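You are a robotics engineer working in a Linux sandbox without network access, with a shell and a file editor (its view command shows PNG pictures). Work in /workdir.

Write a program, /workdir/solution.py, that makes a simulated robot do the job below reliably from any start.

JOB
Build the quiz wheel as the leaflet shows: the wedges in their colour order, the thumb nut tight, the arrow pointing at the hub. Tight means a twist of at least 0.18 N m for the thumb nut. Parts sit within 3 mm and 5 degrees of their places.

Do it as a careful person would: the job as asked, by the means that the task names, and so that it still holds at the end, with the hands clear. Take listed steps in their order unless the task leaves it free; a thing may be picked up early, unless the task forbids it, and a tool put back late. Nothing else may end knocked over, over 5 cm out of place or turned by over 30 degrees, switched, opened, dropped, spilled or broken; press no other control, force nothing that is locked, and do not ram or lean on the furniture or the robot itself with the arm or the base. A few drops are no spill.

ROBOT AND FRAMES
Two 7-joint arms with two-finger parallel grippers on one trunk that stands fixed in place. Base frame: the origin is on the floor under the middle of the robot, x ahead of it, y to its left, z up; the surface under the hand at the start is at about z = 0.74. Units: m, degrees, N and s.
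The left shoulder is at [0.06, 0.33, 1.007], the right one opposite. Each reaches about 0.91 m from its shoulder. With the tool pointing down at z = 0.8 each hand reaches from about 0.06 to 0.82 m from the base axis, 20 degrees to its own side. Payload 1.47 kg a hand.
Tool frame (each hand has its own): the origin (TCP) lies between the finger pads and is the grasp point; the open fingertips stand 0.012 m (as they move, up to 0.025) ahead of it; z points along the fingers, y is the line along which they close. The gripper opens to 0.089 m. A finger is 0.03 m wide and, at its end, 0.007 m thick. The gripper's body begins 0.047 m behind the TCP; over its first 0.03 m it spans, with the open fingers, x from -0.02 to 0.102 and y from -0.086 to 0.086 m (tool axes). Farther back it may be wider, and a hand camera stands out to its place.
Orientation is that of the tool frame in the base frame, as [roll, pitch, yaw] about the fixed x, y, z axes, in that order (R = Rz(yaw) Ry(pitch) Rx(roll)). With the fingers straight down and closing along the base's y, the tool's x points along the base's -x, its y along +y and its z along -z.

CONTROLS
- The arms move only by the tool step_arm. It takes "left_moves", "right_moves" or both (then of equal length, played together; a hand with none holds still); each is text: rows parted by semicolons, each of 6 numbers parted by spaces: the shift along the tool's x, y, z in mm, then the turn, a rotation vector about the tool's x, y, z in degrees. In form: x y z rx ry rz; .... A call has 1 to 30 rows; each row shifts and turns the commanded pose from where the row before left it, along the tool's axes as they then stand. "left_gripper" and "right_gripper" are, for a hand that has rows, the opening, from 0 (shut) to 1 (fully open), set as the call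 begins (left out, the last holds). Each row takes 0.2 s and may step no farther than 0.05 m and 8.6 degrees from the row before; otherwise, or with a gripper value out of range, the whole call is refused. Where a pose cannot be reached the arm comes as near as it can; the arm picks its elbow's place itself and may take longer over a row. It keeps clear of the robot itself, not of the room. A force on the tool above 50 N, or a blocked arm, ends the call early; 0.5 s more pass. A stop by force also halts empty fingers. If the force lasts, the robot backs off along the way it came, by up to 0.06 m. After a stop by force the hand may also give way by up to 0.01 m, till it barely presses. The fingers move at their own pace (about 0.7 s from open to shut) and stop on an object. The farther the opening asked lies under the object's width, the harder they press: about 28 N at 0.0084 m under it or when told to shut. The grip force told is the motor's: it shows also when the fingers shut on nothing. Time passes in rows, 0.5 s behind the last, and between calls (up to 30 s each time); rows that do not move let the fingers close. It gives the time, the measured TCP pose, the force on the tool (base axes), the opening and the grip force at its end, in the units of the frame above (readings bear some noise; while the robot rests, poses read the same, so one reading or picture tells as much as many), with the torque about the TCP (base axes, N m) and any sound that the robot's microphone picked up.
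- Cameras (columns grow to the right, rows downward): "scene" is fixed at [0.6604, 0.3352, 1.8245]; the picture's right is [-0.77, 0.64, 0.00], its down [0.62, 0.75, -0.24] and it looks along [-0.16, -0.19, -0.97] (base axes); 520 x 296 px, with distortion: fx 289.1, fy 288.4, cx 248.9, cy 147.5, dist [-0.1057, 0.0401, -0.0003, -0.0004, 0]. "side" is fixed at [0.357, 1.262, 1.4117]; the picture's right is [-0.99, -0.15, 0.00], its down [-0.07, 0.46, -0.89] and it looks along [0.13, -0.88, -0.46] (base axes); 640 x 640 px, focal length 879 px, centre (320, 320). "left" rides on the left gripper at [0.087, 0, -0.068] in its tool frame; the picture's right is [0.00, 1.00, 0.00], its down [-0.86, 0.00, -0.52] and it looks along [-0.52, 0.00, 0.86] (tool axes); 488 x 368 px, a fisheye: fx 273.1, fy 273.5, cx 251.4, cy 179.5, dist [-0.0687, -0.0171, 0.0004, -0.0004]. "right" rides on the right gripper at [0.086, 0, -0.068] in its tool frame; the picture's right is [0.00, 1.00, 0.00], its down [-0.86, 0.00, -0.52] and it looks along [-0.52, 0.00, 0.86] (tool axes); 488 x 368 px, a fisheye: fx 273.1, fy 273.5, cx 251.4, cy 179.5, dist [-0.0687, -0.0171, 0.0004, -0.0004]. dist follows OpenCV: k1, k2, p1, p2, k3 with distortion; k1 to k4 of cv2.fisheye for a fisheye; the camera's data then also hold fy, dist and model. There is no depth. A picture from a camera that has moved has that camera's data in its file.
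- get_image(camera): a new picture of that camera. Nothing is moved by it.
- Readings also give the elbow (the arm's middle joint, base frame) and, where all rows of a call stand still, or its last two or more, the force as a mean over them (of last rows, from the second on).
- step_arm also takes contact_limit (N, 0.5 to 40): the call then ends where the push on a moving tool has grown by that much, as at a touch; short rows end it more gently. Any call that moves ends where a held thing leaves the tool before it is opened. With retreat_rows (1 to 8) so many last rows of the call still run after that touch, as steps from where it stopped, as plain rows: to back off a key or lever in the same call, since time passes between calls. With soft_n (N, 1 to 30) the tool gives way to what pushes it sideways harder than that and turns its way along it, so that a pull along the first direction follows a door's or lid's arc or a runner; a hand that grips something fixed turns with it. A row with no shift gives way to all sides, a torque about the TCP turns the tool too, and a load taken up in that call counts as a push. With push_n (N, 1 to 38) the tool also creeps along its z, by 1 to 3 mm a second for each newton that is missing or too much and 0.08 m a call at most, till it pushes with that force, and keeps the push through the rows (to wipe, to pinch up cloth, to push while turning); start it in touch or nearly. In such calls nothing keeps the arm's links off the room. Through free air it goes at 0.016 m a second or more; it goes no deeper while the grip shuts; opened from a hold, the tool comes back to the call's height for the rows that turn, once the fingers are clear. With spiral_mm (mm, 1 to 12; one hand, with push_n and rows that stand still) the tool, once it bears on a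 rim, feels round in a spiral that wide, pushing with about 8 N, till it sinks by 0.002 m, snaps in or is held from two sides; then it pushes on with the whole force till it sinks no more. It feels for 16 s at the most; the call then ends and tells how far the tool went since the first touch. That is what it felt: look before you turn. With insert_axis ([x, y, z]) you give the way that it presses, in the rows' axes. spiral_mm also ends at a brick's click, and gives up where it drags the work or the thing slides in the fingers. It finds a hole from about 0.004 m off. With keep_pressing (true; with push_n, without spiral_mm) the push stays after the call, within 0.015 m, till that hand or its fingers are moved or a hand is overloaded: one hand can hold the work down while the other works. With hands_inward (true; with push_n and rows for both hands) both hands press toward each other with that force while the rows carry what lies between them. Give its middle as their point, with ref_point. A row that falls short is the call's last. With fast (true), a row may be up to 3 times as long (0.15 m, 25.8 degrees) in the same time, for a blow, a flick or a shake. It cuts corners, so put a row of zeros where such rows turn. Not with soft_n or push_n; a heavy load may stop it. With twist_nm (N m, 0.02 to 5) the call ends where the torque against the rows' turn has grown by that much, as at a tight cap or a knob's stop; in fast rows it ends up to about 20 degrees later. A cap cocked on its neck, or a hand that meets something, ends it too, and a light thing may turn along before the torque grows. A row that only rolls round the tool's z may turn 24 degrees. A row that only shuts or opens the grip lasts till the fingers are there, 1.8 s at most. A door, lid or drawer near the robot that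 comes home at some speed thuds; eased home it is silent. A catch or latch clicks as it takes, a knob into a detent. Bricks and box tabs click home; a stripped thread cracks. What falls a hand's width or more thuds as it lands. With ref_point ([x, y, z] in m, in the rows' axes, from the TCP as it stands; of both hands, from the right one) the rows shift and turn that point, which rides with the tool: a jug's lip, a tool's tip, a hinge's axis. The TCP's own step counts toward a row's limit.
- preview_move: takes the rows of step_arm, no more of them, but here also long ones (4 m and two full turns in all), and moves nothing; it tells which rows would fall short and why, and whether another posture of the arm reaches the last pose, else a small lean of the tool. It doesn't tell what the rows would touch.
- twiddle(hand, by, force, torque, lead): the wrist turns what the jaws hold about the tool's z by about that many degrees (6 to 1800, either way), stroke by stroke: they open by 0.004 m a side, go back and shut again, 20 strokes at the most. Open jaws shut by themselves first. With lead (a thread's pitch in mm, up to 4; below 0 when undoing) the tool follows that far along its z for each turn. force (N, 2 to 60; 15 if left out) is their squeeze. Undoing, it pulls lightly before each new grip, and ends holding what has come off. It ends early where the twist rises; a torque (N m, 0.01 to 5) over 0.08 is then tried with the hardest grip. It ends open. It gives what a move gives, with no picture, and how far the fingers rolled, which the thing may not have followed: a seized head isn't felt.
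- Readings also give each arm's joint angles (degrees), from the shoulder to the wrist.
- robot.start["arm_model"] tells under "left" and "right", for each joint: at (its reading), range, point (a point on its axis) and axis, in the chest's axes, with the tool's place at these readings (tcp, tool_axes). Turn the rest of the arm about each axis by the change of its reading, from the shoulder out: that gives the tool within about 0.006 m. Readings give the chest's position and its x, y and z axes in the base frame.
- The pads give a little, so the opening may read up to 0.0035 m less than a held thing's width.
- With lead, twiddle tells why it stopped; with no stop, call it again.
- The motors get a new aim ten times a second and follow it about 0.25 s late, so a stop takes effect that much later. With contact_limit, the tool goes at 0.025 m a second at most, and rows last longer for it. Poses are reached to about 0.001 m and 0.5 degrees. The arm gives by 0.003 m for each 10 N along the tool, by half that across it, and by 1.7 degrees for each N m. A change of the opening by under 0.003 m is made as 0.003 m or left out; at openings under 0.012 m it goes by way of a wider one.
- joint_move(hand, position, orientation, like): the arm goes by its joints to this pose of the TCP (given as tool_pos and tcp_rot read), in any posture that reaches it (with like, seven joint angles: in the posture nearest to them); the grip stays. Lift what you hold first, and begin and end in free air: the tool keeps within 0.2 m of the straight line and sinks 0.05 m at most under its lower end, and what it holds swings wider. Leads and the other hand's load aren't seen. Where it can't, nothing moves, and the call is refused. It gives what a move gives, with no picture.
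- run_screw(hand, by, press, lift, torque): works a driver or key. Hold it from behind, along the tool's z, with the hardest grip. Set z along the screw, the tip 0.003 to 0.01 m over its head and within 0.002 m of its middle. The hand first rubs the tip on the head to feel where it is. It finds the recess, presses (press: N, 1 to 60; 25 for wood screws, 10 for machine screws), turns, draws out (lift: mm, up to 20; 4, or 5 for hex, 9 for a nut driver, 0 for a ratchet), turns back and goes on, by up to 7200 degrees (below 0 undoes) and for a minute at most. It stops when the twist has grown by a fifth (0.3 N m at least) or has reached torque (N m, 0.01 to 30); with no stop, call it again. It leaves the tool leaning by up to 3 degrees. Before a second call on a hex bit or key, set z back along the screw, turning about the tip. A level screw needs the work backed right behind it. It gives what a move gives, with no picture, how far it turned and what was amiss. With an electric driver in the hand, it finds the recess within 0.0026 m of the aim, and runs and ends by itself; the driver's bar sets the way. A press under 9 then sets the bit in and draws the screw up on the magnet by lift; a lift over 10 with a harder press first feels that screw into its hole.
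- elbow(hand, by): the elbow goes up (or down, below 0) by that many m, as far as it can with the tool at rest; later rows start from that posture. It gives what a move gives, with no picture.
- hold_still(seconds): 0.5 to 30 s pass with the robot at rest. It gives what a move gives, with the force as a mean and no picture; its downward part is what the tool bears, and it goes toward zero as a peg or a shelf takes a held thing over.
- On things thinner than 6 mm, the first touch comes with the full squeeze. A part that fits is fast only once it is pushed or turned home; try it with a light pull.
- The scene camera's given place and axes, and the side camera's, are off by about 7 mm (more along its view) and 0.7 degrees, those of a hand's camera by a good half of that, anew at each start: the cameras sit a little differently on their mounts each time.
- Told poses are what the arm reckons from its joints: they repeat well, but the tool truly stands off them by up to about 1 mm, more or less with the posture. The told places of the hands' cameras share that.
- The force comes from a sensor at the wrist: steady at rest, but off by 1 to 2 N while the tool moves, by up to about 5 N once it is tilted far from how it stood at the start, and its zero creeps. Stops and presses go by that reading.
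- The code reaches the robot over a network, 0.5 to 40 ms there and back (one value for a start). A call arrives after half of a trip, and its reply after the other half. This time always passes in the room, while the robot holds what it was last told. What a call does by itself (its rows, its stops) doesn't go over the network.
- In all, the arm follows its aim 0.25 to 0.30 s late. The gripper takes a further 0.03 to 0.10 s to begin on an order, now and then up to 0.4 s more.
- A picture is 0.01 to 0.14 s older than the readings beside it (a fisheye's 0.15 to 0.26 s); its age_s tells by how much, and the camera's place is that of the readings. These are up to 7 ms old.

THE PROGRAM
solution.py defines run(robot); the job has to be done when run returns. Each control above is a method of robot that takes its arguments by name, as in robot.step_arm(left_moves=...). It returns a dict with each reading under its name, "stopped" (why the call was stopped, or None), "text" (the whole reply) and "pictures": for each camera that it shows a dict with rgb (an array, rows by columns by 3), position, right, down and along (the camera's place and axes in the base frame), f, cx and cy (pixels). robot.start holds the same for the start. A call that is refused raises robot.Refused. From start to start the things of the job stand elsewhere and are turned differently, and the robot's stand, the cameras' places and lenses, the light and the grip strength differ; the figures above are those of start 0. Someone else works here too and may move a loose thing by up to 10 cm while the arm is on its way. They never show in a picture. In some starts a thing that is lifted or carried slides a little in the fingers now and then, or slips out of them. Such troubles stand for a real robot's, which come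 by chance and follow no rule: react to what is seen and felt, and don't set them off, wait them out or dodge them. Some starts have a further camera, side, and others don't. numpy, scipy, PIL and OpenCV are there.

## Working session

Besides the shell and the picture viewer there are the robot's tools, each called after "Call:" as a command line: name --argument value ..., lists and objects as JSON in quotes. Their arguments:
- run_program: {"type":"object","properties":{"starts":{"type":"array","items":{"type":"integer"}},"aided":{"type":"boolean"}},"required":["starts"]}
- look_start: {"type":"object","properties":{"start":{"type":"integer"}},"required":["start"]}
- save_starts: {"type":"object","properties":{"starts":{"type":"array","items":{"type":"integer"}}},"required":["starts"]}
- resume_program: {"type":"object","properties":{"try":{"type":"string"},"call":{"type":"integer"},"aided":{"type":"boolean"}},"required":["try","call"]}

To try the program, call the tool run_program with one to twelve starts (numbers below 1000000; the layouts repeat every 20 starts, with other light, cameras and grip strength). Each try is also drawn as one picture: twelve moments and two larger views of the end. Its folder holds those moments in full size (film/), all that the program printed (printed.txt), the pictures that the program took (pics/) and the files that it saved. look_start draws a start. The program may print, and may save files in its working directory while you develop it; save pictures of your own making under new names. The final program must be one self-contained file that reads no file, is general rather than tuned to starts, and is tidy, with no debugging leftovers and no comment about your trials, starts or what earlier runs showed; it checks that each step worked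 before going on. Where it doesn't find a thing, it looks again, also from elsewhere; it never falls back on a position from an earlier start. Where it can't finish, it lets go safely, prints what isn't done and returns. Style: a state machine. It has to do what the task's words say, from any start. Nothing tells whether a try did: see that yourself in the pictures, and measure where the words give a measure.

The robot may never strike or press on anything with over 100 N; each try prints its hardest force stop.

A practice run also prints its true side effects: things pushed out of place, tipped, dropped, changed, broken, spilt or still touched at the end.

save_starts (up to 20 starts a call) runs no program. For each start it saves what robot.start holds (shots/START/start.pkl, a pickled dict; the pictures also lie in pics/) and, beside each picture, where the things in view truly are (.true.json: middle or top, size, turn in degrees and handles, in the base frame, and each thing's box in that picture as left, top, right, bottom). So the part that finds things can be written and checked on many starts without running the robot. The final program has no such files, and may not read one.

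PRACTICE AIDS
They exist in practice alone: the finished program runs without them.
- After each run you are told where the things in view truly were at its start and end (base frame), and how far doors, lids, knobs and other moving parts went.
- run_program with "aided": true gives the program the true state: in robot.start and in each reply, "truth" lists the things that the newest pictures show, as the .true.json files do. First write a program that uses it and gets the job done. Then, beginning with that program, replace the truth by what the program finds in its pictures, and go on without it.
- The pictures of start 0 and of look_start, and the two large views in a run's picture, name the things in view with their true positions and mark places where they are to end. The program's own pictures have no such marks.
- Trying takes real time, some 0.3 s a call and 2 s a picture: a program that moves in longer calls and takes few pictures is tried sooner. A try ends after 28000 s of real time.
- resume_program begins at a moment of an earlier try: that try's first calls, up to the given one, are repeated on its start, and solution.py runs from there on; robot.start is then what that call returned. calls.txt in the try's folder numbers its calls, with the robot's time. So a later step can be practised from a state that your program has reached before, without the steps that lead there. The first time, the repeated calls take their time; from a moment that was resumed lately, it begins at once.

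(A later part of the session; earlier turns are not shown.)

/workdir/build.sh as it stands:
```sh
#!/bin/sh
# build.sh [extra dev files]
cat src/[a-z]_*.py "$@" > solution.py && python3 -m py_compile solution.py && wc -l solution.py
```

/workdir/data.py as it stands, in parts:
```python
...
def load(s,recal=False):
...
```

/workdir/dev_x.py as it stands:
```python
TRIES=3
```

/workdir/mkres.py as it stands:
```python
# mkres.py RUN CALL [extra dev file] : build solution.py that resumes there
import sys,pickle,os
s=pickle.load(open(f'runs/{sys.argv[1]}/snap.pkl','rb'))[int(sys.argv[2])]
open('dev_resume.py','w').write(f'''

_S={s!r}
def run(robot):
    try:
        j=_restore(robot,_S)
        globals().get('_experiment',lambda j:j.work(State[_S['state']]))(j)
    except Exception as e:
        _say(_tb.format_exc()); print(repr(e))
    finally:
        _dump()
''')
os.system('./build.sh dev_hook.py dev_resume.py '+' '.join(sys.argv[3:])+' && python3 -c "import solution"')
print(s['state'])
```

```bash
cd /workdir && cat src/i_skills.py
```

```text
# ---------------------------------------------------------------- looking

NEAR, FAR = 0.19, 0.36      # camera distances for a close look and for an overview
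CLEAR = 0.8                 # the support that makes a second close look needless
HEADROOM = 0.10             # above the table, a hand and its load are clear of everything


class Observer:
    """Moves the hands about over the table and keeps the picture of it up to date."""

    def __init__(self, robot):
        self.rig = Rig(robot)
        self.left, self.right = Arm(self.rig, "left"), Arm(self.rig, "right")
        self.bench = Bench()
        self.parts = catalogue(self.bench)
        self.held = {self.left: None, self.right: None}
        self.search_rolls = itertools.cycle((0, 45, -45))
        self.failed_grips = []

    def other(self, arm):
        return self.right if arm is self.left else self.left

    def check_hold(self, arm):
        held = self.held[arm]
        if held and arm.width < held.grip.width - 0.006:
            self.held[arm] = None
            self.bench.fallen[held.part] = np.r_[arm.tool.p[:2], self.bench.table]
            raise Setback(f"the {held.part.name} slipped out of the fingers")

    def raised(self, arm, pose):
        """The pose lifted, if need be, till hand and load are clear of all on the table."""
        points, held = hand_shape(0.012, 0.06).corners(Pose()), self.held[arm]
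        if held:
            points = np.vstack([points, held.part.shape.corners(held.pose)])
        return pose.shifted(Z * max(0, self.bench.table + HEADROOM - pose(points)[:, 2].min()))

    def travel(self, arm, goal, opening=None):
        """Rise, go across and come down gently to goal; an opening is set once the hand is up."""
        clear, over = self.raised(arm, arm.aim), self.raised(arm, goal)
        try:
            if clear.p[2] > arm.aim.p[2] + 0.002:
                arm.go(clear)
                self.check_hold(arm)
            arm.go(over, opening=opening)
            if over.p[2] > goal.p[2] and arm.feel(goal, force=6, step=0.005):
                raise Setback(f"something is in the {arm.hand} hand's way")
        finally:
            self.check_hold(arm)

    @staticmethod
    def rest_pose(arm):
        place = np.array([0.35, 0.44 * arm.side, 1.0])
        return Pose(place, hand_axes(arm.bearing(place)))

    def rest(self, arm):
        if arm.aim.gap(self.rest_pose(arm))[0] > 0.02:
            self.travel(arm, self.rest_pose(arm))
        if arm.swivel > 45:
            arm.swing_to(self.rest_pose(arm))

    def arm_for(self, point):
        """The arm on that side of the table, with the other one out of its way."""
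        arm = self.left if point[1] > 0 else self.right
        self.rest(self.other(arm))
        return arm

    def arm_at_base(self):
        return self.arm_for(self.bench.bases[self.right].p)

    def look_from(self, arm, spot, distance, roll=0.0, lean=20.0):
        self.travel(arm, arm.vantage(spot, distance, roll, lean),
                    None if self.held[arm] else FULL_OPENING)
        return arm.look()

    def look_twice(self, arm, spot, distance, roll=0.0):
        """Two views of a spot, from places side by side."""
        aside = along(arm.bearing(spot) + roll + 90) * (0.03 + 0.1 * distance)
        return [self.look_from(arm, spot + side * aside, distance, roll) for side in (-1, 1)]

    def search_base(self, arm):
        """A view that shows the base, and the base's pose."""
        spots = [(0.48, 0.0), (0.40, 0.15), (0.40, -0.15), (0.60, 0.15), (0.60, -0.15)]
        for x, y in [base.p[:2] for base in self.bench.bases.values()][:1] + spots:
            view = self.look_from(arm, np.array([x, y, self.bench.table]), FAR)
            balance_colours(view)
            base = find_base(view, self.bench.table, self.bench.landmark())
            if base:
                return view, base
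        raise Setback("the base is nowhere in view")

    def feel_top(self, arm, top, opening, force, roll=0.0):
        """Press with the fingertips where a top should be; gives how much higher it is."""
        tool = Pose(top + finger_tip(opening) * Z, hand_axes(arm.bearing(top) + roll))
        self.travel(arm, tool.shifted(0.035 * Z), opening)
        if arm.feel(tool.shifted(-0.012 * Z), step=0.003):
            arm.press_down(force)
        return arm.tool.p[2] - tool.p[2]

    def learn_base(self, arm):
        """Find the base, feel its height, and learn the camera's mount from several views of it."""
        view, base = self.search_base(arm)
        corners = base(np.c_[rectangle(-0.07, 0.07, -0.05, 0.05), np.zeros(4)])
        nearest = corners[np.argmin(flat_distance(corners, arm.shoulder))]
        base = base.shifted(self.feel_top(arm, nearest, 0, 3) * Z)
        middle = base(np.r_[BASE_OUTLINE.mean(0), 0])
        views = [view] + [self.look_from(arm, middle, 0.26, roll * arm.side, lean)
                          for roll, lean in ((-110, -5), (0, 0), (60, 40), (110, 0))]
        base, support = calibrate(arm.camera, views, BASE, base)
        if support < 0.88 or any(base.gap(other)[0] > 0.005 or base.gap(other)[1] > 1.5
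                                 for other in self.bench.bases.values()):
            raise Setback("the views of the base do not agree")
        self.bench.bases[arm], self.bench.table = base, base.p[2] - BASE_HEIGHT

    def load_of(self, arm):
        held = self.held[arm]
        return [(held.part.shape, arm.tool @ held.pose)] if held else []

    def follow_base(self, arm, view, sure):
        """Bring the base's pose up to date from a view that shows enough of it."""
        on_it = [thing for thing in self.bench.assembly(arm) if thing[0] is not DISH]
        fit = track(self.bench.landmark(), [self.bench.bases[arm]], view, level(0.003, 0.0001, 2),
                    on_it + self.load_of(arm))
        if fit.count > 25:
            if fit.support < sure:
                raise Setback("the base is not where it was")
            self.bench.move_base(arm, fit.pose)

    def follow_wheel(self, arm, view):
        """See from above how the dish has spun, and where in it each wedge now lies. A wedge
        that is not in its place any more counts as loose again, unless a fallen part may hide it."""
        bench, base = self.bench, self.bench.bases[arm]
        patch = np.array([[x, y, WEDGE_HEIGHT] for x in (0.015, 0.038) for y in (-0.02, -0.01, 0.01, 0.02)])

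        def agreement(number, place):
            return view.sample(f"faint {WEDGE_ORDER[number]}", view.project((base @ place)(patch))).mean()

        spun = max((Pose(R=turn(Z, yaw)) for yaw in range(-180, 180, 3)), key=lambda spun: sum(
            agreement(number, spun @ place) for number, place in bench.wheel.items()) - abs(spun.yaw) / 200)
        bench.wheel = {number: spun @ place for number, place in bench.wheel.items()}
        for number, place in list(bench.wheel.items()):
            del bench.wheel[number]
            fit = track(laid_wedge(number), [base @ place], view, level(0.002, 0.0001, 3), bench.assembly(arm))
            seen = (base.inverse() @ fit.pose).levelled()
            if fit.support > 0.5 and flat_distance(seen(-KNOB_RADIUS * X), np.zeros(3)) < 0.005:
                bench.wheel[number] = seen
            elif bench.fallen or fit.support <= 0.5 and agreement(number, place) > 0.8:
                bench.wheel[number] = place
            else:
                bench.loose[self.parts[f"{WEDGE_ORDER[number]} wedge"]].insert(0, fit.pose)

    def look_at_base(self, arm):
        """A view from above, by which the base is brought up to date even if it was moved."""
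        view = self.look_from(arm, self.bench.bases[arm].p, 0.24)
        try:
            self.follow_base(arm, view, 0.65 if self.bench.fallen else 0.75)
        except Setback:
            self.bench.move_base(arm, self.search_base(arm)[1])
            view = self.look_from(arm, self.bench.bases[arm].p, 0.24)
            self.follow_base(arm, view, 0.6)
        self.follow_wheel(arm, view)
        return view

    def note_parts(self, arm, views, parts):
        """Enter where two views show these parts, newcomers first, and strike them where they
        no longer do."""
        for part in parts:
            known = self.bench.loose.get(part, [])
            found = [fit.pose for fit in part.find(views)
                     if not self.bench.is_built(arm, part, fit.pose)][:3]
            found.sort(key=lambda new: any(flat_distance(pose.p, new.p) < 0.01 for pose in known))
            unseen = [pose for pose in known
                      if not all(view.sees(pose.p[None], 40)[0] for view in views)
                      and all(flat_distance(pose.p, new.p) > 0.03 for new in found)]
            self.bench.loose[part] = found + unseen

    def overlook(self, spot, parts, roll=0.0):
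        arm = self.arm_for(spot)
        views = self.look_twice(arm, spot, FAR, roll * arm.side)
        board = arm is self.right and find_board(views, self.bench.table)
        if board and board.p[1] < self.bench.middle[1]:
            self.bench.board = board
        self.note_parts(arm, views, parts)

    def search_spots(self, side):
        """Places to look over, beginning beside the base on the given side."""
        offsets = [(-0.06, 0.29), (-0.10, 0.12), (-0.12, 0.44), (0.08, 0.42), (0.08, 0.1), (-0.06, -0.2)]
        return [self.bench.middle + [dx, side * dy, 0] for dx, dy in offsets]

    def review(self, views, shape, found):
        """Correct or strike what was noted around a part that close views have just shown."""
        for part, poses in self.bench.loose.items():
            for pose in [pose for pose in poses if flat_distance(pose.p, found.p) < 0.12]:
                if flat_distance(pose.p, found.p) < 0.02:
                    poses.remove(pose)
                    continue
                fit = fit_shape(part.shape, pose, views, loose(0.01, 10), (12, 8, 5, 3, 2, 2),
                                self.bench.holder() + [(shape, found)])
                if fit.count > 40:
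                    pose.p, pose.R = fit.pose.p, fit.pose.R
                    if fit.support < part.sure - 0.1 or flat_distance(pose.p, found.p) < 0.02:
                        poses.remove(pose)
                elif flat_distance(pose.p, found.p) < 0.05:
                    poses.remove(pose)

    def look_closely(self, part, hint):
        """The arm for a part near the hint, and the part's pose; None if it is not there.
        The hand looks again, from other sides, till the whole part shows clearly."""
        arm, misses, good_views = self.arm_for(hint.p), 0, []
        for roll in (0, 60, -60, 0):
            spot = part.shape.corners(hint).mean(0)
            spot[2] = np.clip(spot[2], self.bench.table + 0.015, self.bench.table + 0.06)
            views = self.look_twice(arm, spot, NEAR + 0.07 * (part.shape is DISH), roll * arm.side)
            fits = [fit for fit in part.find(views) if not self.bench.is_built(arm, part, fit.pose)]
            misses += not fits
            if misses == 2:
                break
            if not fits:
                continue
            fit = min(fits, key=lambda fit: flat_distance(fit.pose.p, hint.p) - 0.4 * fit.support)
            corners, hint = part.shape.corners(fit.pose), fit.pose
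            if (flat_distance(corners.mean(0), spot) > 0.04
                    or any(view.sees(corners).mean() < 0.85 for view in views)):
                continue
            good_views = good_views[-2:] + views
            if len(good_views) > 2 and fit.support < CLEAR:
                around = self.bench.holder() + [(part.shape, other.pose) for other in fits if other is not fit]
                fit = fit_shape(part.shape, hint, good_views, loose(0.003, 6), (4, 3, 2, 2), around)
            if fit.support > (CLEAR if len(good_views) == 2 else part.sure):
                pose = self.bench.grounded(part.shape, fit.pose)
                self.review(views, part.shape, pose)
                self.bench.loose[part].insert(0, pose)
                return arm, pose
        return None

    def locate(self, part):
        """Look closely where the part fell or was seen; failing that, search the table for it."""
        roll = next(self.search_rolls)
        for spot in [self.bench.fallen.get(part)] + self.search_spots(1 if part.is_wedge else -1):
            if spot is not None:
                self.overlook(spot, [part], roll)
            while self.bench.loose.get(part):
                found = self.look_closely(part, self.bench.loose[part].pop(0))
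                if found:
                    return found
        part.sure = max(0.55, part.sure - 0.06)
        raise Setback(f"the {part.name} is nowhere in view")


# ---------------------------------------------------------------- taking and putting

class Worker(Observer):
    """Takes parts, passes them from hand to hand and puts them in place."""

    def placing(self, arm, grip, in_hand, places):
        """The easiest of the part's possible places, given relative to the base, and its cost."""
        base, back = self.bench.bases[arm], in_hand.inverse()

        def further(place):
            tool = base @ place @ back
            reach = all(arm.posture(pose) is not None for pose in (tool, tool.shifted(0.06 * Z)))
            return crowding(grip.hand, tool, self.bench.fixtures()) if reach else np.inf

        return cheapest([(strain(arm, base @ place @ back), place) for place in places], further, 6)

    def passing(self, giver, grip, in_hand, seconds):
        """Where to hold a part up, and which of the (cost, grip) pairs the other hand then
        uses. The hands meet in a V."""
        taker, giving = self.other(giver), in_hand.inverse()
        options = []
        for cost, second in seconds:
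            facing = max(0, -giving.R[:, 2] @ second.tool.R[:, 2])      # level hands need more height
            spot = np.array([0.42, 0.1 * giver.side, self.bench.table + 0.18 + 0.05 * facing])
            cost += crowding(second.hand, second.tool, [(grip.hand, giving)], margin=0.004)
            across, up = unit(np.array([[1, -1], [-1, -1]]) @ [giving.R[:, 2], second.tool.R[:, 2]])
            for yaw, tilt in itertools.product(range(-45, 46, 15), range(-30, 31, 10)):
                axes = turn(Z, 90 * taker.side + yaw) @ turn(Y, tilt) @ [across, np.cross(up, across), up]
                pose = Pose(spot - axes @ second.tool.p, axes)
                options.append((cost + (yaw / 45) ** 2 + strain(giver, pose @ giving)
                                + strain(taker, pose @ second.tool), (pose, second)))

        def further(option):
            ends = ((giver, option[0] @ giving), (taker, option[0] @ option[1].tool))
            cost = 0.0
            for (arm, tool), back in itertools.product(ends, (0, 0.08)):
                joints = arm.posture(tool @ Pose(-back * Z))
                if joints is None:
                    return np.inf
                cost += ramp(joints[5], 35, 15)
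            return cost

        return cheapest(options, further, 8)

    def plan_grip(self, arm, part, pose, sequel):
        """The best grip on a part; sequel(grip) is the cost of what follows with that grip. Where
        the parts noted around it leave no way, the fingers will have to feel whether they are there."""
        def further(obstacles, grip):
            tool = pose @ grip.tool
            cost = crowding(grip.hand, tool, obstacles)
            if (cost == np.inf or grip.fouls(part.shape)
                    or any(arm.posture(tool.shifted(rise * Z)) is None for rise in (0, 0.08))):
                return np.inf
            failures = sum(np.linalg.norm(tool.p - other.p) < 0.01 and abs(tool.R[:, 1] @ other.R[:, 1]) > 0.9
                           for other in self.failed_grips)
            return cost + 4 * failures + sequel(grip)

        options = [(grip.cost + strain(arm, pose @ grip.tool), grip) for grip in part.grips
                   if (pose.R @ grip.tool.R)[2, 2] < -0.5]
        for around in (self.bench.lying(skip=pose), []):
            grip, _ = cheapest(options, functools.partial(further, self.bench.obstacles(arm) + around))
            if grip:
                return grip
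        raise Setback(f"there is no way to grip the {part.name} as it lies")

    def take(self, arm, part, pose, grip, others):
        """Grip a part, after a last look at it from just behind the grip."""
        self.travel(arm, pose @ grip.tool @ Pose(-0.035 * Z), grip.opening)
        fit = fit_shape(part.shape, pose, [arm.look()], [0.002, 0.002, 0.0005, 1, 1, 3], (5, 3, 2, 2),
                        others)
        if fit.count > 25 and fit.support < 0.45:
            raise Setback(f"the {part.name} is not where it was")
        tool = fit.pose @ grip.tool
        touched = arm.feel(tool @ Pose(2 * grip.sink * Z), step=0.003)
        short = -(tool.inverse() @ arm.tool).p[2]
        if touched and short > 0.003:
            raise Setback(f"something is in the fingers' way at the {part.name}")
        arm.set_opening(0)
        if not -0.0045 < arm.width - grip.width < 0.003:
            arm.set_opening(grip.opening)
            raise Setback(f"the fingers missed the {part.name}")
        self.held[arm] = held = Held(part, grip, pose)
        off = (arm.tool.inverse() @ tool).p
        held.pose = held.pose.shifted(off * [1, 0, not grip.sink])

    def fetch(self, part, sequel):
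        """The arm that holds the part, after finding and taking it if none does."""
        for arm, held in self.held.items():
            if held and held.part is part:
                self.rest(self.other(arm))
                return arm
        arm, pose = self.locate(part)
        grip = self.plan_grip(arm, part, pose, functools.partial(sequel, arm))
        self.failed_grips.append(pose @ grip.tool)
        self.take(arm, part, pose, grip, self.bench.holder() + self.bench.lying(skip=pose))
        self.failed_grips.pop()
        self.bench.fallen.pop(part, None)
        self.bench.loose[part].remove(pose)
        return arm

    def fetch_for(self, part, places, regrip_cost=np.inf):
        """The arm that holds the part by a grip for one of the places. A part that cannot be
        taken so is passed to the other hand, or, where that costs more, moved for a new grip."""
        @functools.lru_cache(maxsize=None)
        def placing_cost(arm, grip):
            return self.placing(arm, grip, grip.in_hand, places)[1] if grip.kind == "placing" else np.inf

        def seconds(giver):
            return sorted(((grip.cost + placing_cost(self.other(giver), grip), grip) for grip in part.grips),
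                          key=lambda pair: pair[0])[:4]

        def sequel(arm, grip, in_hand=None):
            if grip.kind == "passing":
                return min(self.passing(arm, grip, in_hand or grip.in_hand, seconds(arm))[1], regrip_cost)
            return min(placing_cost(arm, grip), regrip_cost)

        arm = self.fetch(part, sequel)
        held = self.held[arm]
        if sequel(arm, held.grip, held.pose) == regrip_cost:
            self.set_down(arm)
            raise Setback(f"the {part.name} had to be moved before it can be gripped well")
        return self.pass_over(arm, seconds(arm)) if held.grip.kind == "passing" else arm

    def pass_over(self, giver, seconds):
        """Hand the held part to the other hand, which takes it by one of the given grips."""
        taker, held = self.other(giver), self.held[giver]
        plan, _ = self.passing(giver, held.grip, held.pose, seconds)
        if plan is None:
            raise Setback(f"the {held.part.name} cannot be passed as it is held")
        pose, grip = plan
        planned = held.pose
        self.travel(giver, pose @ planned.inverse())
        self.travel(taker, pose @ grip.tool @ Pose(-0.08 * Z), grip.opening)
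        if not self.measure_held(giver, taker.look()) or planned.gap(held.pose)[1] > 8:
            raise Setback(f"the {held.part.name} has shifted in the fingers")
        self.take(taker, held.part, giver.tool @ held.pose, grip, held.fingers(giver.tool))
        self.held[taker].origin = None
        self.let_go(giver, 0.08)
        self.rest(giver)
        if taker.swivel > 75:
            self.rest(taker)
        return taker

    def measure_held(self, arm, view):
        """See, with either hand's camera, how the part really sits in the fingers; it may have
        slid or swung between the pads. Tells whether it showed well enough."""
        self.check_hold(arm)
        held, tool = self.held[arm], arm.tool
        pads = tool @ Pose((finger_tip(held.grip.width) - 0.008) * Z)
        place = pads.inverse() @ tool @ held.pose
        slide = 0.002 if held.part.shape is ARROW else 0.001
        if view.camera is arm.camera:
            shape, aside, swing, fingers = held.part.as_held, 0.0003, 12, []
        else:
            shape, aside, swing, fingers = held.part.shape, slide, 60, held.fingers(tool)
        guesses = [pads @ Pose(R=turn(Y, angle)) for angle in sorted(range(-swing, swing + 1, 12), key=abs)]
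        fit = track(Group([(shape, place)]), guesses, view, [slide, aside, slide, 0.4, 2, 3], fingers, tool.R)
        shows = fit.count > 45 and fit.support > 0.5
        if shows:
            held.pose = tool.inverse() @ fit.pose @ place
        return shows

    def tool_for(self, arm, place, rise=0.0):
        """The tool pose that holds the part so far above a place on the base."""
        return (self.bench.bases[arm] @ place).shifted(rise * Z) @ self.held[arm].pose.inverse()

    def held_place(self, arm):
        return self.bench.bases[arm].inverse() @ arm.tool @ self.held[arm].pose

    def hover(self, arm, place, rise):
        """Carry the part over its place, and look at both."""
        self.travel(arm, self.tool_for(arm, place, rise))
        view = arm.look()
        self.measure_held(arm, view)
        self.follow_base(arm, view, 0.4)

    def aim_at(self, arm, places, height):
        """Bring the held part to just above that height, over the easiest of its places."""
        held = self.held[arm]
        place, _ = self.placing(arm, held.grip, held.pose, places)
        if place is None:
            raise Setback(f"the place for the {held.part.name} is out of reach")
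        self.hover(arm, place, height - place.p[2] + 0.015)
        arm.settle(self.tool_for(arm, place, height - place.p[2] + 0.004))
        return place

    def lower(self, arm, place, force):
        """Lower the held part toward its place till it bears; gives its height over the base."""
        arm.feel(arm.aim.shifted((place.p[2] - 0.003 - self.held_place(arm).p[2]) * Z), force=force)
        self.check_hold(arm)
        return self.held_place(arm).p[2]

    def join(self, arm, places, top, rim):
        """Lower the held part from that top height into its place, round the axle or in the socket.
        If it stays caught on a rim under a push, feel round for the hole."""
        place = self.aim_at(arm, places, top)
        for _ in range(2):
            if self.lower(arm, place, 5) < rim - 0.006:
                return
            arm.press_down(8)
            if self.held_place(arm).p[2] > rim - 0.003:
                arm.press_down(10, spiral_mm=5)
        if self.lower(arm, place, 5) > rim - 0.006:
            raise Setback(f"the {self.held[arm].part.name} does not go into its place")

    def let_go(self, arm, back=0.02):
        arm.set_opening(self.held[arm].grip.opening)
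        self.held[arm] = None
        arm.go(arm.aim @ Pose(-back * Z))

    def free_spot(self, arm):
        """A spot near the middle of the board on this arm's side, away from the parts on it."""
        middle = self.search_spots(arm.side)[0] + BOARD_HEIGHT * Z
        spots = [middle + [x, y, 0] for x, y in itertools.product((0, 0.05, 0.1, -0.05), (0, 0.05, 0.1, -0.05))]
        return max(spots, key=lambda spot: min(
            [0.11] + [flat_distance(spot, pose.p) for _, pose in self.bench.lying()]))

    def set_down(self, arm):
        """Lay the held part down gently where it was taken from. One that was passed goes to a
        free spot, and so does the arrow, with its foot away from the arm."""
        held = self.held[arm]
        pose, shape = held.origin, held.part.shape
        if pose is None or shape is ARROW:
            spot, middle = self.free_spot(arm), (shape.cloud.min(0) + shape.cloud.max(0)) / 2 * Z
            poses = [Pose(spot, hand_axes(yaw) @ held.pose.R) @ Pose(-middle) for yaw in range(0, 360, 20)]
            pose = min(poses, key=lambda pose: 3 * strain(arm, pose @ held.pose.inverse())
                       + pose.R[:, 2] @ along(arm.bearing(spot)))
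            pose = pose.shifted((spot[2] - shape.corners(pose)[:, 2].min()) * Z)
        tool = pose @ held.pose.inverse()
        self.travel(arm, self.raised(arm, tool))
        arm.feel(tool.shifted(-0.03 * Z), step=0.004)
        self.check_hold(arm)
        self.bench.loose[held.part].insert(0, arm.tool @ held.pose)
        self.let_go(arm)
```

```bash
cd /workdir && grep -n "STATE\|SETBACK" runs/037_start206/trace.txt | head -50; ls runs/037_start206; python3 - <<'E'
import pickle
s=pickle.load(open('runs/037_start206/snap.pkl','rb'))
print(list(s.keys()))
E
sed -n 360,402p runs/037_start206/calls.txt | cut -c1-150
```

```text
1:STATE SURVEY call 0 t 0.0
30:STATE COLLAR call 55 t 101.4
51:STATE DISH call 92 t 176.4
72:STATE WEDGES call 125 t 222.6
96:STATE WEDGES call 165 t 286.4
123:STATE WEDGES call 204 t 355.6
146:STATE WEDGES call 242 t 417.8
169:STATE WEDGES call 279 t 478.5
192:STATE WEDGES call 314 t 535.4
215:STATE WEDGES call 351 t 592.9
225:SETBACK WEDGES the yellow wedge slipped out of the fingers
229:STATE WEDGES call 373 t 620.7
240:  take SETBACK the fingers missed the yellow wedge
241:SETBACK WEDGES the fingers missed the yellow wedge
245:STATE WEDGES call 399 t 656.8
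256:  take SETBACK the fingers missed the yellow wedge
257:SETBACK WEDGES the fingers missed the yellow wedge
calls.txt
film
film.png
fits.pkl
log.pkl
pics
printed.txt
snap.pkl
solution.py
trace.txt
[0, 55, 92, 125, 165, 204, 242, 279, 314, 351, 373, 399]
360 601.6 s get_image
361 604.2 s step_arm
362 605.5 s step_arm
363 608.2 s step_arm
364 609.2 s hold_still
365 609.2 s get_image
366 612.7 s step_arm
367 614.0 s step_arm
368 615.7 s step_arm
369 616.6 s step_arm
370 617.6 s step_arm
371 619.7 s step_arm
372 620.7 s hold_still
373 620.7 s get_image
374 623.1 s step_arm
375 624.1 s hold_still
376 624.1 s get_image
377 625.7 s step_arm
378 626.7 s hold_still
379 626.7 s get_image
380 631.7 s step_arm
381 632.6 s step_arm
382 633.6 s hold_still
383 633.6 s get_image
384 635.0 s step_arm
385 635.9 s step_arm
386 637.0 s hold_still
387 637.0 s get_image
388 640.8 s step_arm
389 643.1 s step_arm
390 644.2 s hold_still
391 644.2 s get_image
392 647.9 s step_arm
393 649.5 s step_arm
394 650.8 s step_arm
395 652.1 s step_arm
396 653.1 s step_arm
397 655.8 s step_arm
398 656.8 s hold_still
399 656.8 s get_image
400 660.0 s step_arm
401 661.0 s hold_still
402 661.0 s get_image
```

```bash
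cd /workdir && python3 mkres.py 037_start206 373 dev_x.py
```

```text
2113 solution.py
WEDGES
```

Call:
resume_program --try "037_start206" --call 373 --aided true

```text
start 206: the program ran to its end; ended at 1603 s after 582 calls; force stops 0; side effects: none; picture: runs/038_start206/film.png
truly, at the start (base frame, m): quiz wheel base middle [0.503, -0.003, 0.782], turned -93.0 degrees; bearing collar middle [0.4, -0.132, 0.753], turned 66.0 degrees; wheel dish middle [0.55, -0.292, 0.767], turned 90.0 degrees; blue wedge middle [0.6, 0.278, 0.761], turned -96.0 degrees; yellow wedge middle [0.593, 0.179, 0.761], turned -95.0 degrees; red wedge middle [0.357, 0.2, 0.761], turned 176.0 degrees; green wedge middle [0.405, 0.293, 0.761], turned -89.0 degrees; blue wedge middle [0.502, 0.286, 0.761], turned -104.0 degrees; yellow wedge middle [0.495, 0.186, 0.761], turned -97.0 degrees; red wedge middle [0.516, 0.424, 0.761], turned -133.0 degrees; green wedge middle [0.395, 0.433, 0.761], turned -150.0 degrees; hub disc middle [0.392, -0.252, 0.756], turned 90.0 degrees; arrow pointer middle [0.36, -0.453, 0.754], turned 69.0 degrees; thumb nut middle [0.392, -0.322, 0.76], turned 90.0 degrees; wheel parts board middle [0.51, -0.292, 0.758], turned -90.0 degrees; wedge board middle [0.503, 0.285, 0.744], turned -94.0 degrees
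truly, at the end (base frame, m): quiz wheel base middle [0.503, -0.004, 0.782], turned -93.0 degrees; bearing collar middle [0.488, -0.003, 0.768], turned -157.0 degrees; wheel dish middle [0.488, -0.003, 0.789], turned 129.0 degrees; blue wedge middle [0.544, -0.006, 0.792], turned -94.0 degrees; yellow wedge middle [0.45, 0.041, 0.792], turned 41.0 degrees; red wedge middle [0.491, 0.055, 0.792], turned -4.0 degrees; green wedge middle [0.445, -0.04, 0.792], turned 131.0 degrees; blue wedge middle [0.431, 0.002, 0.792], turned 86.0 degrees; yellow wedge middle [0.525, -0.046, 0.792], turned -139.0 degrees; red wedge middle [0.484, -0.06, 0.792], turned 176.0 degrees; green wedge middle [0.53, 0.036, 0.792], turned -49.0 degrees; hub disc middle [0.488, -0.003, 0.81], turned -153.0 degrees; arrow pointer middle [0.36, -0.453, 0.754], turned 69.0 degrees; thumb nut middle [0.488, -0.003, 0.822], turned 79.0 degrees; wheel parts board middle [0.51, -0.292, 0.758], turned -90.0 degrees; wedge board middle [0.503, 0.285, 0.744], turned -94.0 degrees
Setback while trying to stand the arrow in its socket: the arrow is nowhere in view.
Setback while trying to stand the arrow in its socket: the arrow is nowhere in view.
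Setback while trying to stand the arrow in its socket: the arrow is nowhere in view.
Not done: stand the arrow in its socket; check the finished wheel
```

```bash
cd /workdir && cut -c1-220 runs/038_start206/trace.txt | head -150
```

```text
STATE WEDGES call 373 t 620.7
   look #0 left
   look #1 left
  overlook call 379 cpu 5.0 (array([443., 287., 740.]), '[ 510.  -292.2  751.9] yaw 0.2 tilt 0.0', {'yellow wedge': [array([444., 268., 774.])]})
   look #2 left
   look #3 left
  look_closely call 388 cpu 3.6 ('yellow wedge', '[443.1 267.5 773.5] yaw -6.7 tilt 157.5')
  plan_grip call 388 cpu 5.9 ('passing', 'cost 0.2 lean 24 roll -89 open 88')
   look #4 left
   fit take yellow sup 0.87 n103 moved [-0.2  1.1 -0.8] [-0.3 -0.5  0. ]
   call 394 step_arm left {'contact_limit': 4} ->  [454.6 265.5 778.9] F [0.8, -2.5, 2.4] T [0.02, -0.08, -0.08] w 0.0888 t 664.6
  take call 395 cpu 0.1 ('yellow wedge', 0.0736, array([2. , 0. , 3.6]))
   look #5 right
   fit measure_held yellow sup 0.91 n97 moved [-0.4  1.8  1.2] [3.1 0.5 0.1]
  measure_held call 400 cpu 0.1 (array([2.9, 0.4, 1.7]), array([ 0.1, -3.1, -0.5]), 0.0736)
   look #6 right
   fit take yellow sup 0.98 n88 moved [-0.2  0.8 -0.2] [0.2 0.1 1. ]
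   call 404 step_arm right {'contact_limit': 4} -> row 15 (right): touch [420.4 106.3 967.8] F [0.7, 0.3, -2.1] T [0.3, 0.0, 0.1] w 0.0271 t 682.3
  take call 405 cpu 0.1 ('yellow wedge', 0.0131, array([-0.4,  0. ,  0. ]))
  let_go yellow wedge [-75.6 140.8 204.8] yaw 3.2 tilt 88.5 F [ 1.2 -0.1  0.4] call 405
   look #7 right
   fit measure_held yellow sup 0.74 n76 moved [ 0.5 -0.2 -1.4] [0.3 0.3 0.6]
  measure_held call 412 cpu 0.2 (array([ 0. , -0. ,  1.4]), array([ 0.1, -0.4, -0.6]), 0.0129)
   fit follow_base group2 sup 0.85 n153 moved [ 0.2  0.5 -0. ] [-0.   0.  -0.1]
   call 414 step_arm right {'contact_limit': 4} ->  [536.6 -58.3 821.7] F [-0.4, 0.0, 3.4] T [-0.03, -0.07, 0.01] w 0.0129 t 703.7
   call 415 step_arm right {'contact_limit': 4} ->  [521.1 -40.1 819.3] F [-0.8, 0.4, 0.2] T [0.04, 0.02, 0.02] w 0.0129 t 710.0
   call 416 step_arm right {'contact_limit': 4} ->  [519.3 -38.2 820.7] F [1.1, -1.5, -0.1] T [0.0, -0.01, 0.01] w 0.0129 t 712.2
   call 417 step_arm right {'contact_limit': 4} -> row 7 (right): touch [519.6 -37.6 816. ] F [1.2, -1.0, 0.1] T [0.01, -0.02, 0.0] w 0.0129 t 714.0
  let_go yellow wedge [ 32.4 -34.2  19.3] yaw -46.6 tilt 0.2 F [ 1.3 -2.5  0. ] call 418
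   look #8 right
   look #9 right
   fit follow_base group2 sup 0.94 n267 moved [-0.2  0.3  0.1] [-0.   0.   0.1]
  follow_wheel call 426 cpu 0.4 {0: '-1.2/0.0', 1: '-0.8/-0.9', 2: '-2.8/1.5', 3: '-3.5/1.8', 4: '-2.2/0.0', 5: '-2.1/-0.2', 6: '-1.1/-0.5'}
   fit wedges yellow sup 1.00 n141 moved [-0.  -0.3 -0.4] [-0.  -0.4 -0.1]
STATE WEDGES call 426 t 723.3
   look #10 left
   look #11 left
  look_closely call 436 cpu 3.2 ('blue wedge', '[591.7 278.7 747.5] yaw -5.8 tilt 0.1')
  plan_grip call 436 cpu 0.1 ('placing', 'cost 0.0 lean 0 roll -10 open 27')
   look #12 left
   fit take blue sup 1.00 n105 moved [-0.7 -0.1 -0.9] [-0.4 -0.1  0. ]
   call 442 step_arm left {'contact_limit': 4} -> row 15 (left): touch [590.7 279.2 782.9] F [-0.2, -0.6, 1.3] T [0.12, -0.01, 0.02] w 0.0271 t 750.1
  take call 443 cpu 0.1 ('blue wedge', 0.0129, array([0.3, 0. , 0. ]))
   look #13 left
   fit measure_held blue sup 1.00 n78 moved [-0.  -0.2 -1.4] [-0.1  0.3 -0.1]
  measure_held call 448 cpu 0.0 (array([0.3, 0.3, 1.4]), array([-0.2, -0.3,  0.1]), 0.0129)
   fit follow_base group2 sup 0.94 n182 moved [-0.1 -0.7  0. ] [-0.  0.  0.]
   call 452 step_arm left {'contact_limit': 4} ->  [562.6  -7.4 820.8] F [-0.1, -0.3, 2.6] T [0.04, -0.07, 0.01] w 0.0129 t 764.5
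   call 453 step_arm left {'contact_limit': 4} ->  [540.6  -4.8 819.8] F [0.6, -0.4, 3.3] T [0.03, -0.18, 0.0] w 0.0129 t 770.9
   call 454 step_arm left {'contact_limit': 4} ->  [534.4  -4.1 819.4] F [2.2, -0.9, 0.7] T [0.06, -0.05, 0.0] w 0.0129 t 773.2
   call 455 step_arm left {'contact_limit': 4} -> row 9 (left): touch [534.3  -4.5 813.8] F [0.9, -0.3, 1.2] T [0.06, -0.1, -0.01] w 0.0129 t 775.6
  let_go blue wedge [46.6  1.  17.5] yaw -1.1 tilt 0.1 F [ 2.6 -0.5 -0.4] call 456
   look #14 left
   look #15 left
   fit follow_base group2 sup 0.93 n266 moved [-0.2  0.1  0. ] [-0.  0. -0.]
  follow_wheel call 464 cpu 0.4 {0: '0.0/-1.1', 1: '-0.5/-0.2', 2: '-1.5/0.9', 3: '-2.0/1.5', 4: '-2.3/0.9', 5: '-1.2/-0.0', 6: '-0.5/-0.2', 7: '-0.3/-1.2'}
   fit wedges blue sup 0.96 n178 moved [-0.1  0.1  0.4] [ 0.2  0.7 -0.1]
STATE WEDGES call 464 t 784.0
STATE DISC call 464 t 784.0
   look #16 right
   look #17 right
  look_closely call 474 cpu 2.8 ('disc', '[ 392.3 -252.   752.4] yaw 0.3 tilt 1.9')
  plan_grip call 474 cpu 1.1 ('placing', 'cost 0.0 lean 2 roll -88 open 60')
   look #18 right
   fit take disc sup 0.95 n88 moved [ 0.  -0.8 -0.2] [ 1.1 -0.1  0.2]
   call 480 step_arm right {'contact_limit': 4} ->  [ 391.7 -251.9  777.3] F [0.1, -0.3, 0.4] T [0.04, 0.02, 0.01] w 0.0596 t 811.8
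  take call 481 cpu 0.1 ('disc', 0.0444, array([0.1, 0. , 0.5]))
   look #19 right
   fit measure_held disc sup 0.81 n117 moved [0.  0.3 0.8] [-1.8  1.8 -0.1]
  measure_held call 486 cpu 0.2 (array([-0.1, -0.2, -0.4]), array([-0.2, -2.6,  0.1]), 0.0444)
   fit follow_base group2 sup 0.87 n190 moved [0.2 0.7 0. ] [-0. -0.  0.]
   call 488 step_arm right {'contact_limit': 5} -> row 15 (right): touch [488.2  -2.2 830.9] F [-0.1, -0.5, 0.6] T [0.04, 0.02, 0.01] w 0.0444 t 825.3
  let_go disc [ 0.3  0.5 44.4] yaw 120.1 tilt 0.3 F [-0.1 -0.5  0.6] call 488
   look #20 right
   fit follow_base group2 sup 0.93 n268 moved [-0.3 -0.5  0.1] [-0. -0.  0.]
  follow_wheel call 494 cpu 0.4 {0: '0.1/-1.8', 1: '-0.3/-0.8', 2: '-1.7/1.0', 3: '-2.5/1.1', 4: '-1.4/-0.1', 5: '-1.4/0.1', 6: '-0.5/-0.3', 7: '-0.1/-1.5'}
   call 496 step_arm right {'contact_limit': 4} -> row 14 (right): touch [488.7  -2.8 839.6] F [0.3, -0.2, 0.7] T [0.06, 0.0, 0.0] w 0.0189 t 836.0
   call 497 step_arm right {'push_n': 8} ->  [488.9  -2.5 839.6] F [-2.9, -2.7, 9.1] T [-0.04, 0.15, -0.01] w 0.0189 t 837.1
  feel_top call 497 cpu 0.0 1.0
STATE NUT call 497 t 837.1
   SHORT call 498 right 1 from [488.9  -2.5 864.5] yaw 37.6 tilt 179.9 goal [488.9  -2.5 864.5] yaw 37.6 tilt 179.9 at [487.3  -2.1 859.3] yaw 37.6 tilt 179.9 joints [24.8, 20.4, 13.8, 109.6, -6.1, 50.6, 4.2] F [0.1, -0.
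   look #21 right
   look #22 right
  look_closely call 507 cpu 0.3 ('nut', '[ 392.6 -322.   752.1] yaw 6.7 tilt 0.5')
  plan_grip call 507 cpu 0.1 ('placing', 'cost 0.0 lean 1 roll 5 open 46')
   look #23 right
   fit take nut sup 0.83 n82 moved [ 0.1  0.1 -0.3] [-0.4  0.1 -0.1]
   call 513 step_arm right {'contact_limit': 4} ->  [ 392.6 -322.1  781.3] F [0.1, -0.3, 0.3] T [0.05, 0.02, 0.01] w 0.0453 t 856.8
  take call 514 cpu 0.1 ('nut', 0.0315, array([-0.3,  0. , -0.2]))
   look #24 right
   fit measure_held nut sup 0.69 n81 moved [-0.1  0.   0.5] [-0.6  0.6 -0.1]
  measure_held call 518 cpu 0.2 (array([-0.5, -0.1, -0.6]), array([-0.1, -0.8,  0.1]), 0.0313)
   fit follow_base group2 sup 0.84 n193 moved [0.5 0.3 0. ] [-0. -0. -0.]
   call 523 step_arm right {'contact_limit': 3} -> row 8 (right): touch [488.3  -2.2 850.8] F [0.3, -0.6, 0.5] T [0.06, 0.08, 0.02] w 0.0313 t 870.0
   call 524 step_arm right {'push_n': 4} ->  [488.3  -2.2 850.8] F [-1.1, -1.9, 4.2] T [0.1, 0.18, 0.01] w 0.0313 t 870.9
   call 525 step_arm right {'ref_point': [-0.00011975954530063504, 0.00019529575227228424, 0.0], 'push_n': 4} ->  [488.   -3.2 850.4] F [-2.1, -1.7, 3.4] T [-0.08, 0.19, 0.03] w 0.0313 t 874.5
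   call 527 step_arm right {'contact_limit': 3.5} -> row 2 (right): touch [488.1  -3.2 850.4] F [-2.8, -2.6, 1.2] T [0.04, 0.08, -0.02] w 0.0313 t 876.4
  let_go nut [-0.3 -0.4 59.3] yaw -79.7 tilt 1.2 F [-2.8 -2.6  1.2] call 527
STATE TIGHTEN call 529 t 878.7
   look #25 right
   fit follow_base group2 sup 0.91 n268 moved [-0.1 -0.3  0.1] [-0.  0. -0.]
  follow_wheel call 532 cpu 0.4 {0: '0.2/-1.7', 1: '-0.3/-0.7', 2: '-1.6/0.9', 3: '-2.5/1.2', 4: '-1.4/-0.1', 5: '-1.4/-0.0', 6: '-0.5/-0.1', 7: '-0.1/-1.6'}
   call 534 step_arm right {'contact_limit': 4} -> row 11 (right): touch [488.7  -2.2 862.8] F [0.2, -0.7, 1.2] T [0.09, 0.05, 0.0] w 0.0184 t 888.7
   call 535 step_arm right {'push_n': 3} ->  [488.7  -2.2 862.8] F [0.0, -1.0, 2.8] T [0.12, 0.07, 0.01] w 0.0184 t 889.6
  feel_top call 535 cpu 0.0 8.2
   call 541 step_arm right {'contact_limit': 4} ->  [488.7  -1.8 852.9] F [0.1, -0.3, 0.5] T [0.06, 0.01, 0.0] w 0.0455 t 897.3
   call 542 twiddle right {'by': 1440, 'lead': 1.25, 'torque': 0.28} ->  [488.6  -2.8 849.5] F [0.1, -0.6, 0.1] T [0.1, 0.02, 0.0] w 0.0471 t 961.5
      text: fingers rolled: 1090.0 / strokes: 7
   call 543 twiddle right {'by': 1440, 'lead': 1.25, 'torque': 0.28} ->  [488.   -3.  848.1] F [0.5, -0.5, 0.1] T [0.08, 0.07, 0.0] w 0.0471 t 1023.4
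      text: fingers rolled: 900.0 / strokes: 6
   call 544 twiddle right {'by': 1440, 'lead': 1.25, 'torque': 0.28} -> the twist at the wrist rose to the torque asked for [488.2  -3.4 847.9] F [0.2, -0.4, 0.1] T [0.07, 0.02, -0.01] w 0.0471 t 1046.4
      text: fingers rolled: 63.0 / strokes: 3
   call 546 step_arm right {'ref_point': [-0.0009057696333597542, -0.0006697756328785109, 0.0], 'twist_nm': 0.26} -> row 2 (right): the torque grew by the amount asked [488.1  -3.2 848. ] F [0.6, 0.1, 0.1] T [0.05, 0.1, 
   look #26 right
   fit follow_base group2 sup 0.92 n268 moved [-0.3 -0.8  0.1] [-0.   0.   0.2]
  follow_wheel call 551 cpu 0.4 {0: '0.1/-1.8', 1: '-0.4/-0.8', 2: '-1.8/1.1', 3: '-2.7/1.4', 4: '-1.6/0.1', 5: '-1.6/0.2', 6: '-0.6/-0.2', 7: '-0.1/-1.7'}
   call 553 step_arm right {'contact_limit': 4} -> row 14 (right): touch [488.4  -2.9 855.7] F [0.0, -0.6, 0.5] T [0.07, 0.04, 0.0] w 0.0184 t 1060.8
   call 554 step_arm right {'push_n': 3} ->  [488.5  -2.8 855.6] F [-0.8, -1.2, 3.6] T [0.01, 0.06, 0.0] w 0.0184 t 1061.7
  feel_top call 554 cpu 0.0 1.0
STATE ARROW call 554 t 1061.7
   look #27 right
   look #28 right
  overlook call 561 cpu 4.4 (array([ 443., -293.,  740.]), '[ 509.9 -291.8  751.3] yaw 0.1 tilt 0.0', {'arrow': [array([ 350., -418.,  775.])]})
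   look #29 right
   look #30 right
   look #31 right
   look #32 right
   look #33 right
   look #34 right
  look_closely call 590 cpu 2.7 ('arrow', None)
   look #35 right
   look #36 right
  overlook call 597 cpu 3.1 (array([ 403., -123.,  740.]), '[ 510.6 -292.   751.7] yaw 0.1 tilt 0.0', {'arrow': [array([ 347., -416.,  770.])]})
   look #37 right
   look #38 right
   look #39 right
   look #40 right
   look #41 right
   look #42 right
  look_closely call 626 cpu 2.7 ('arrow', None)
   look #43 right
   look #44 right
  overlook call 633 cpu 2.9 (array([ 383., -443.,  740.]), '[ 510.4 -291.5  751.7] yaw 0.1 tilt 0.0', {'arrow': [array([ 342., -418.,  761.])]})
   look #45 right
   look #46 right
   look #47 right
   look #48 right
   look #49 right
   look #50 right
  look_closely call 662 cpu 2.7 ('arrow', None)
```

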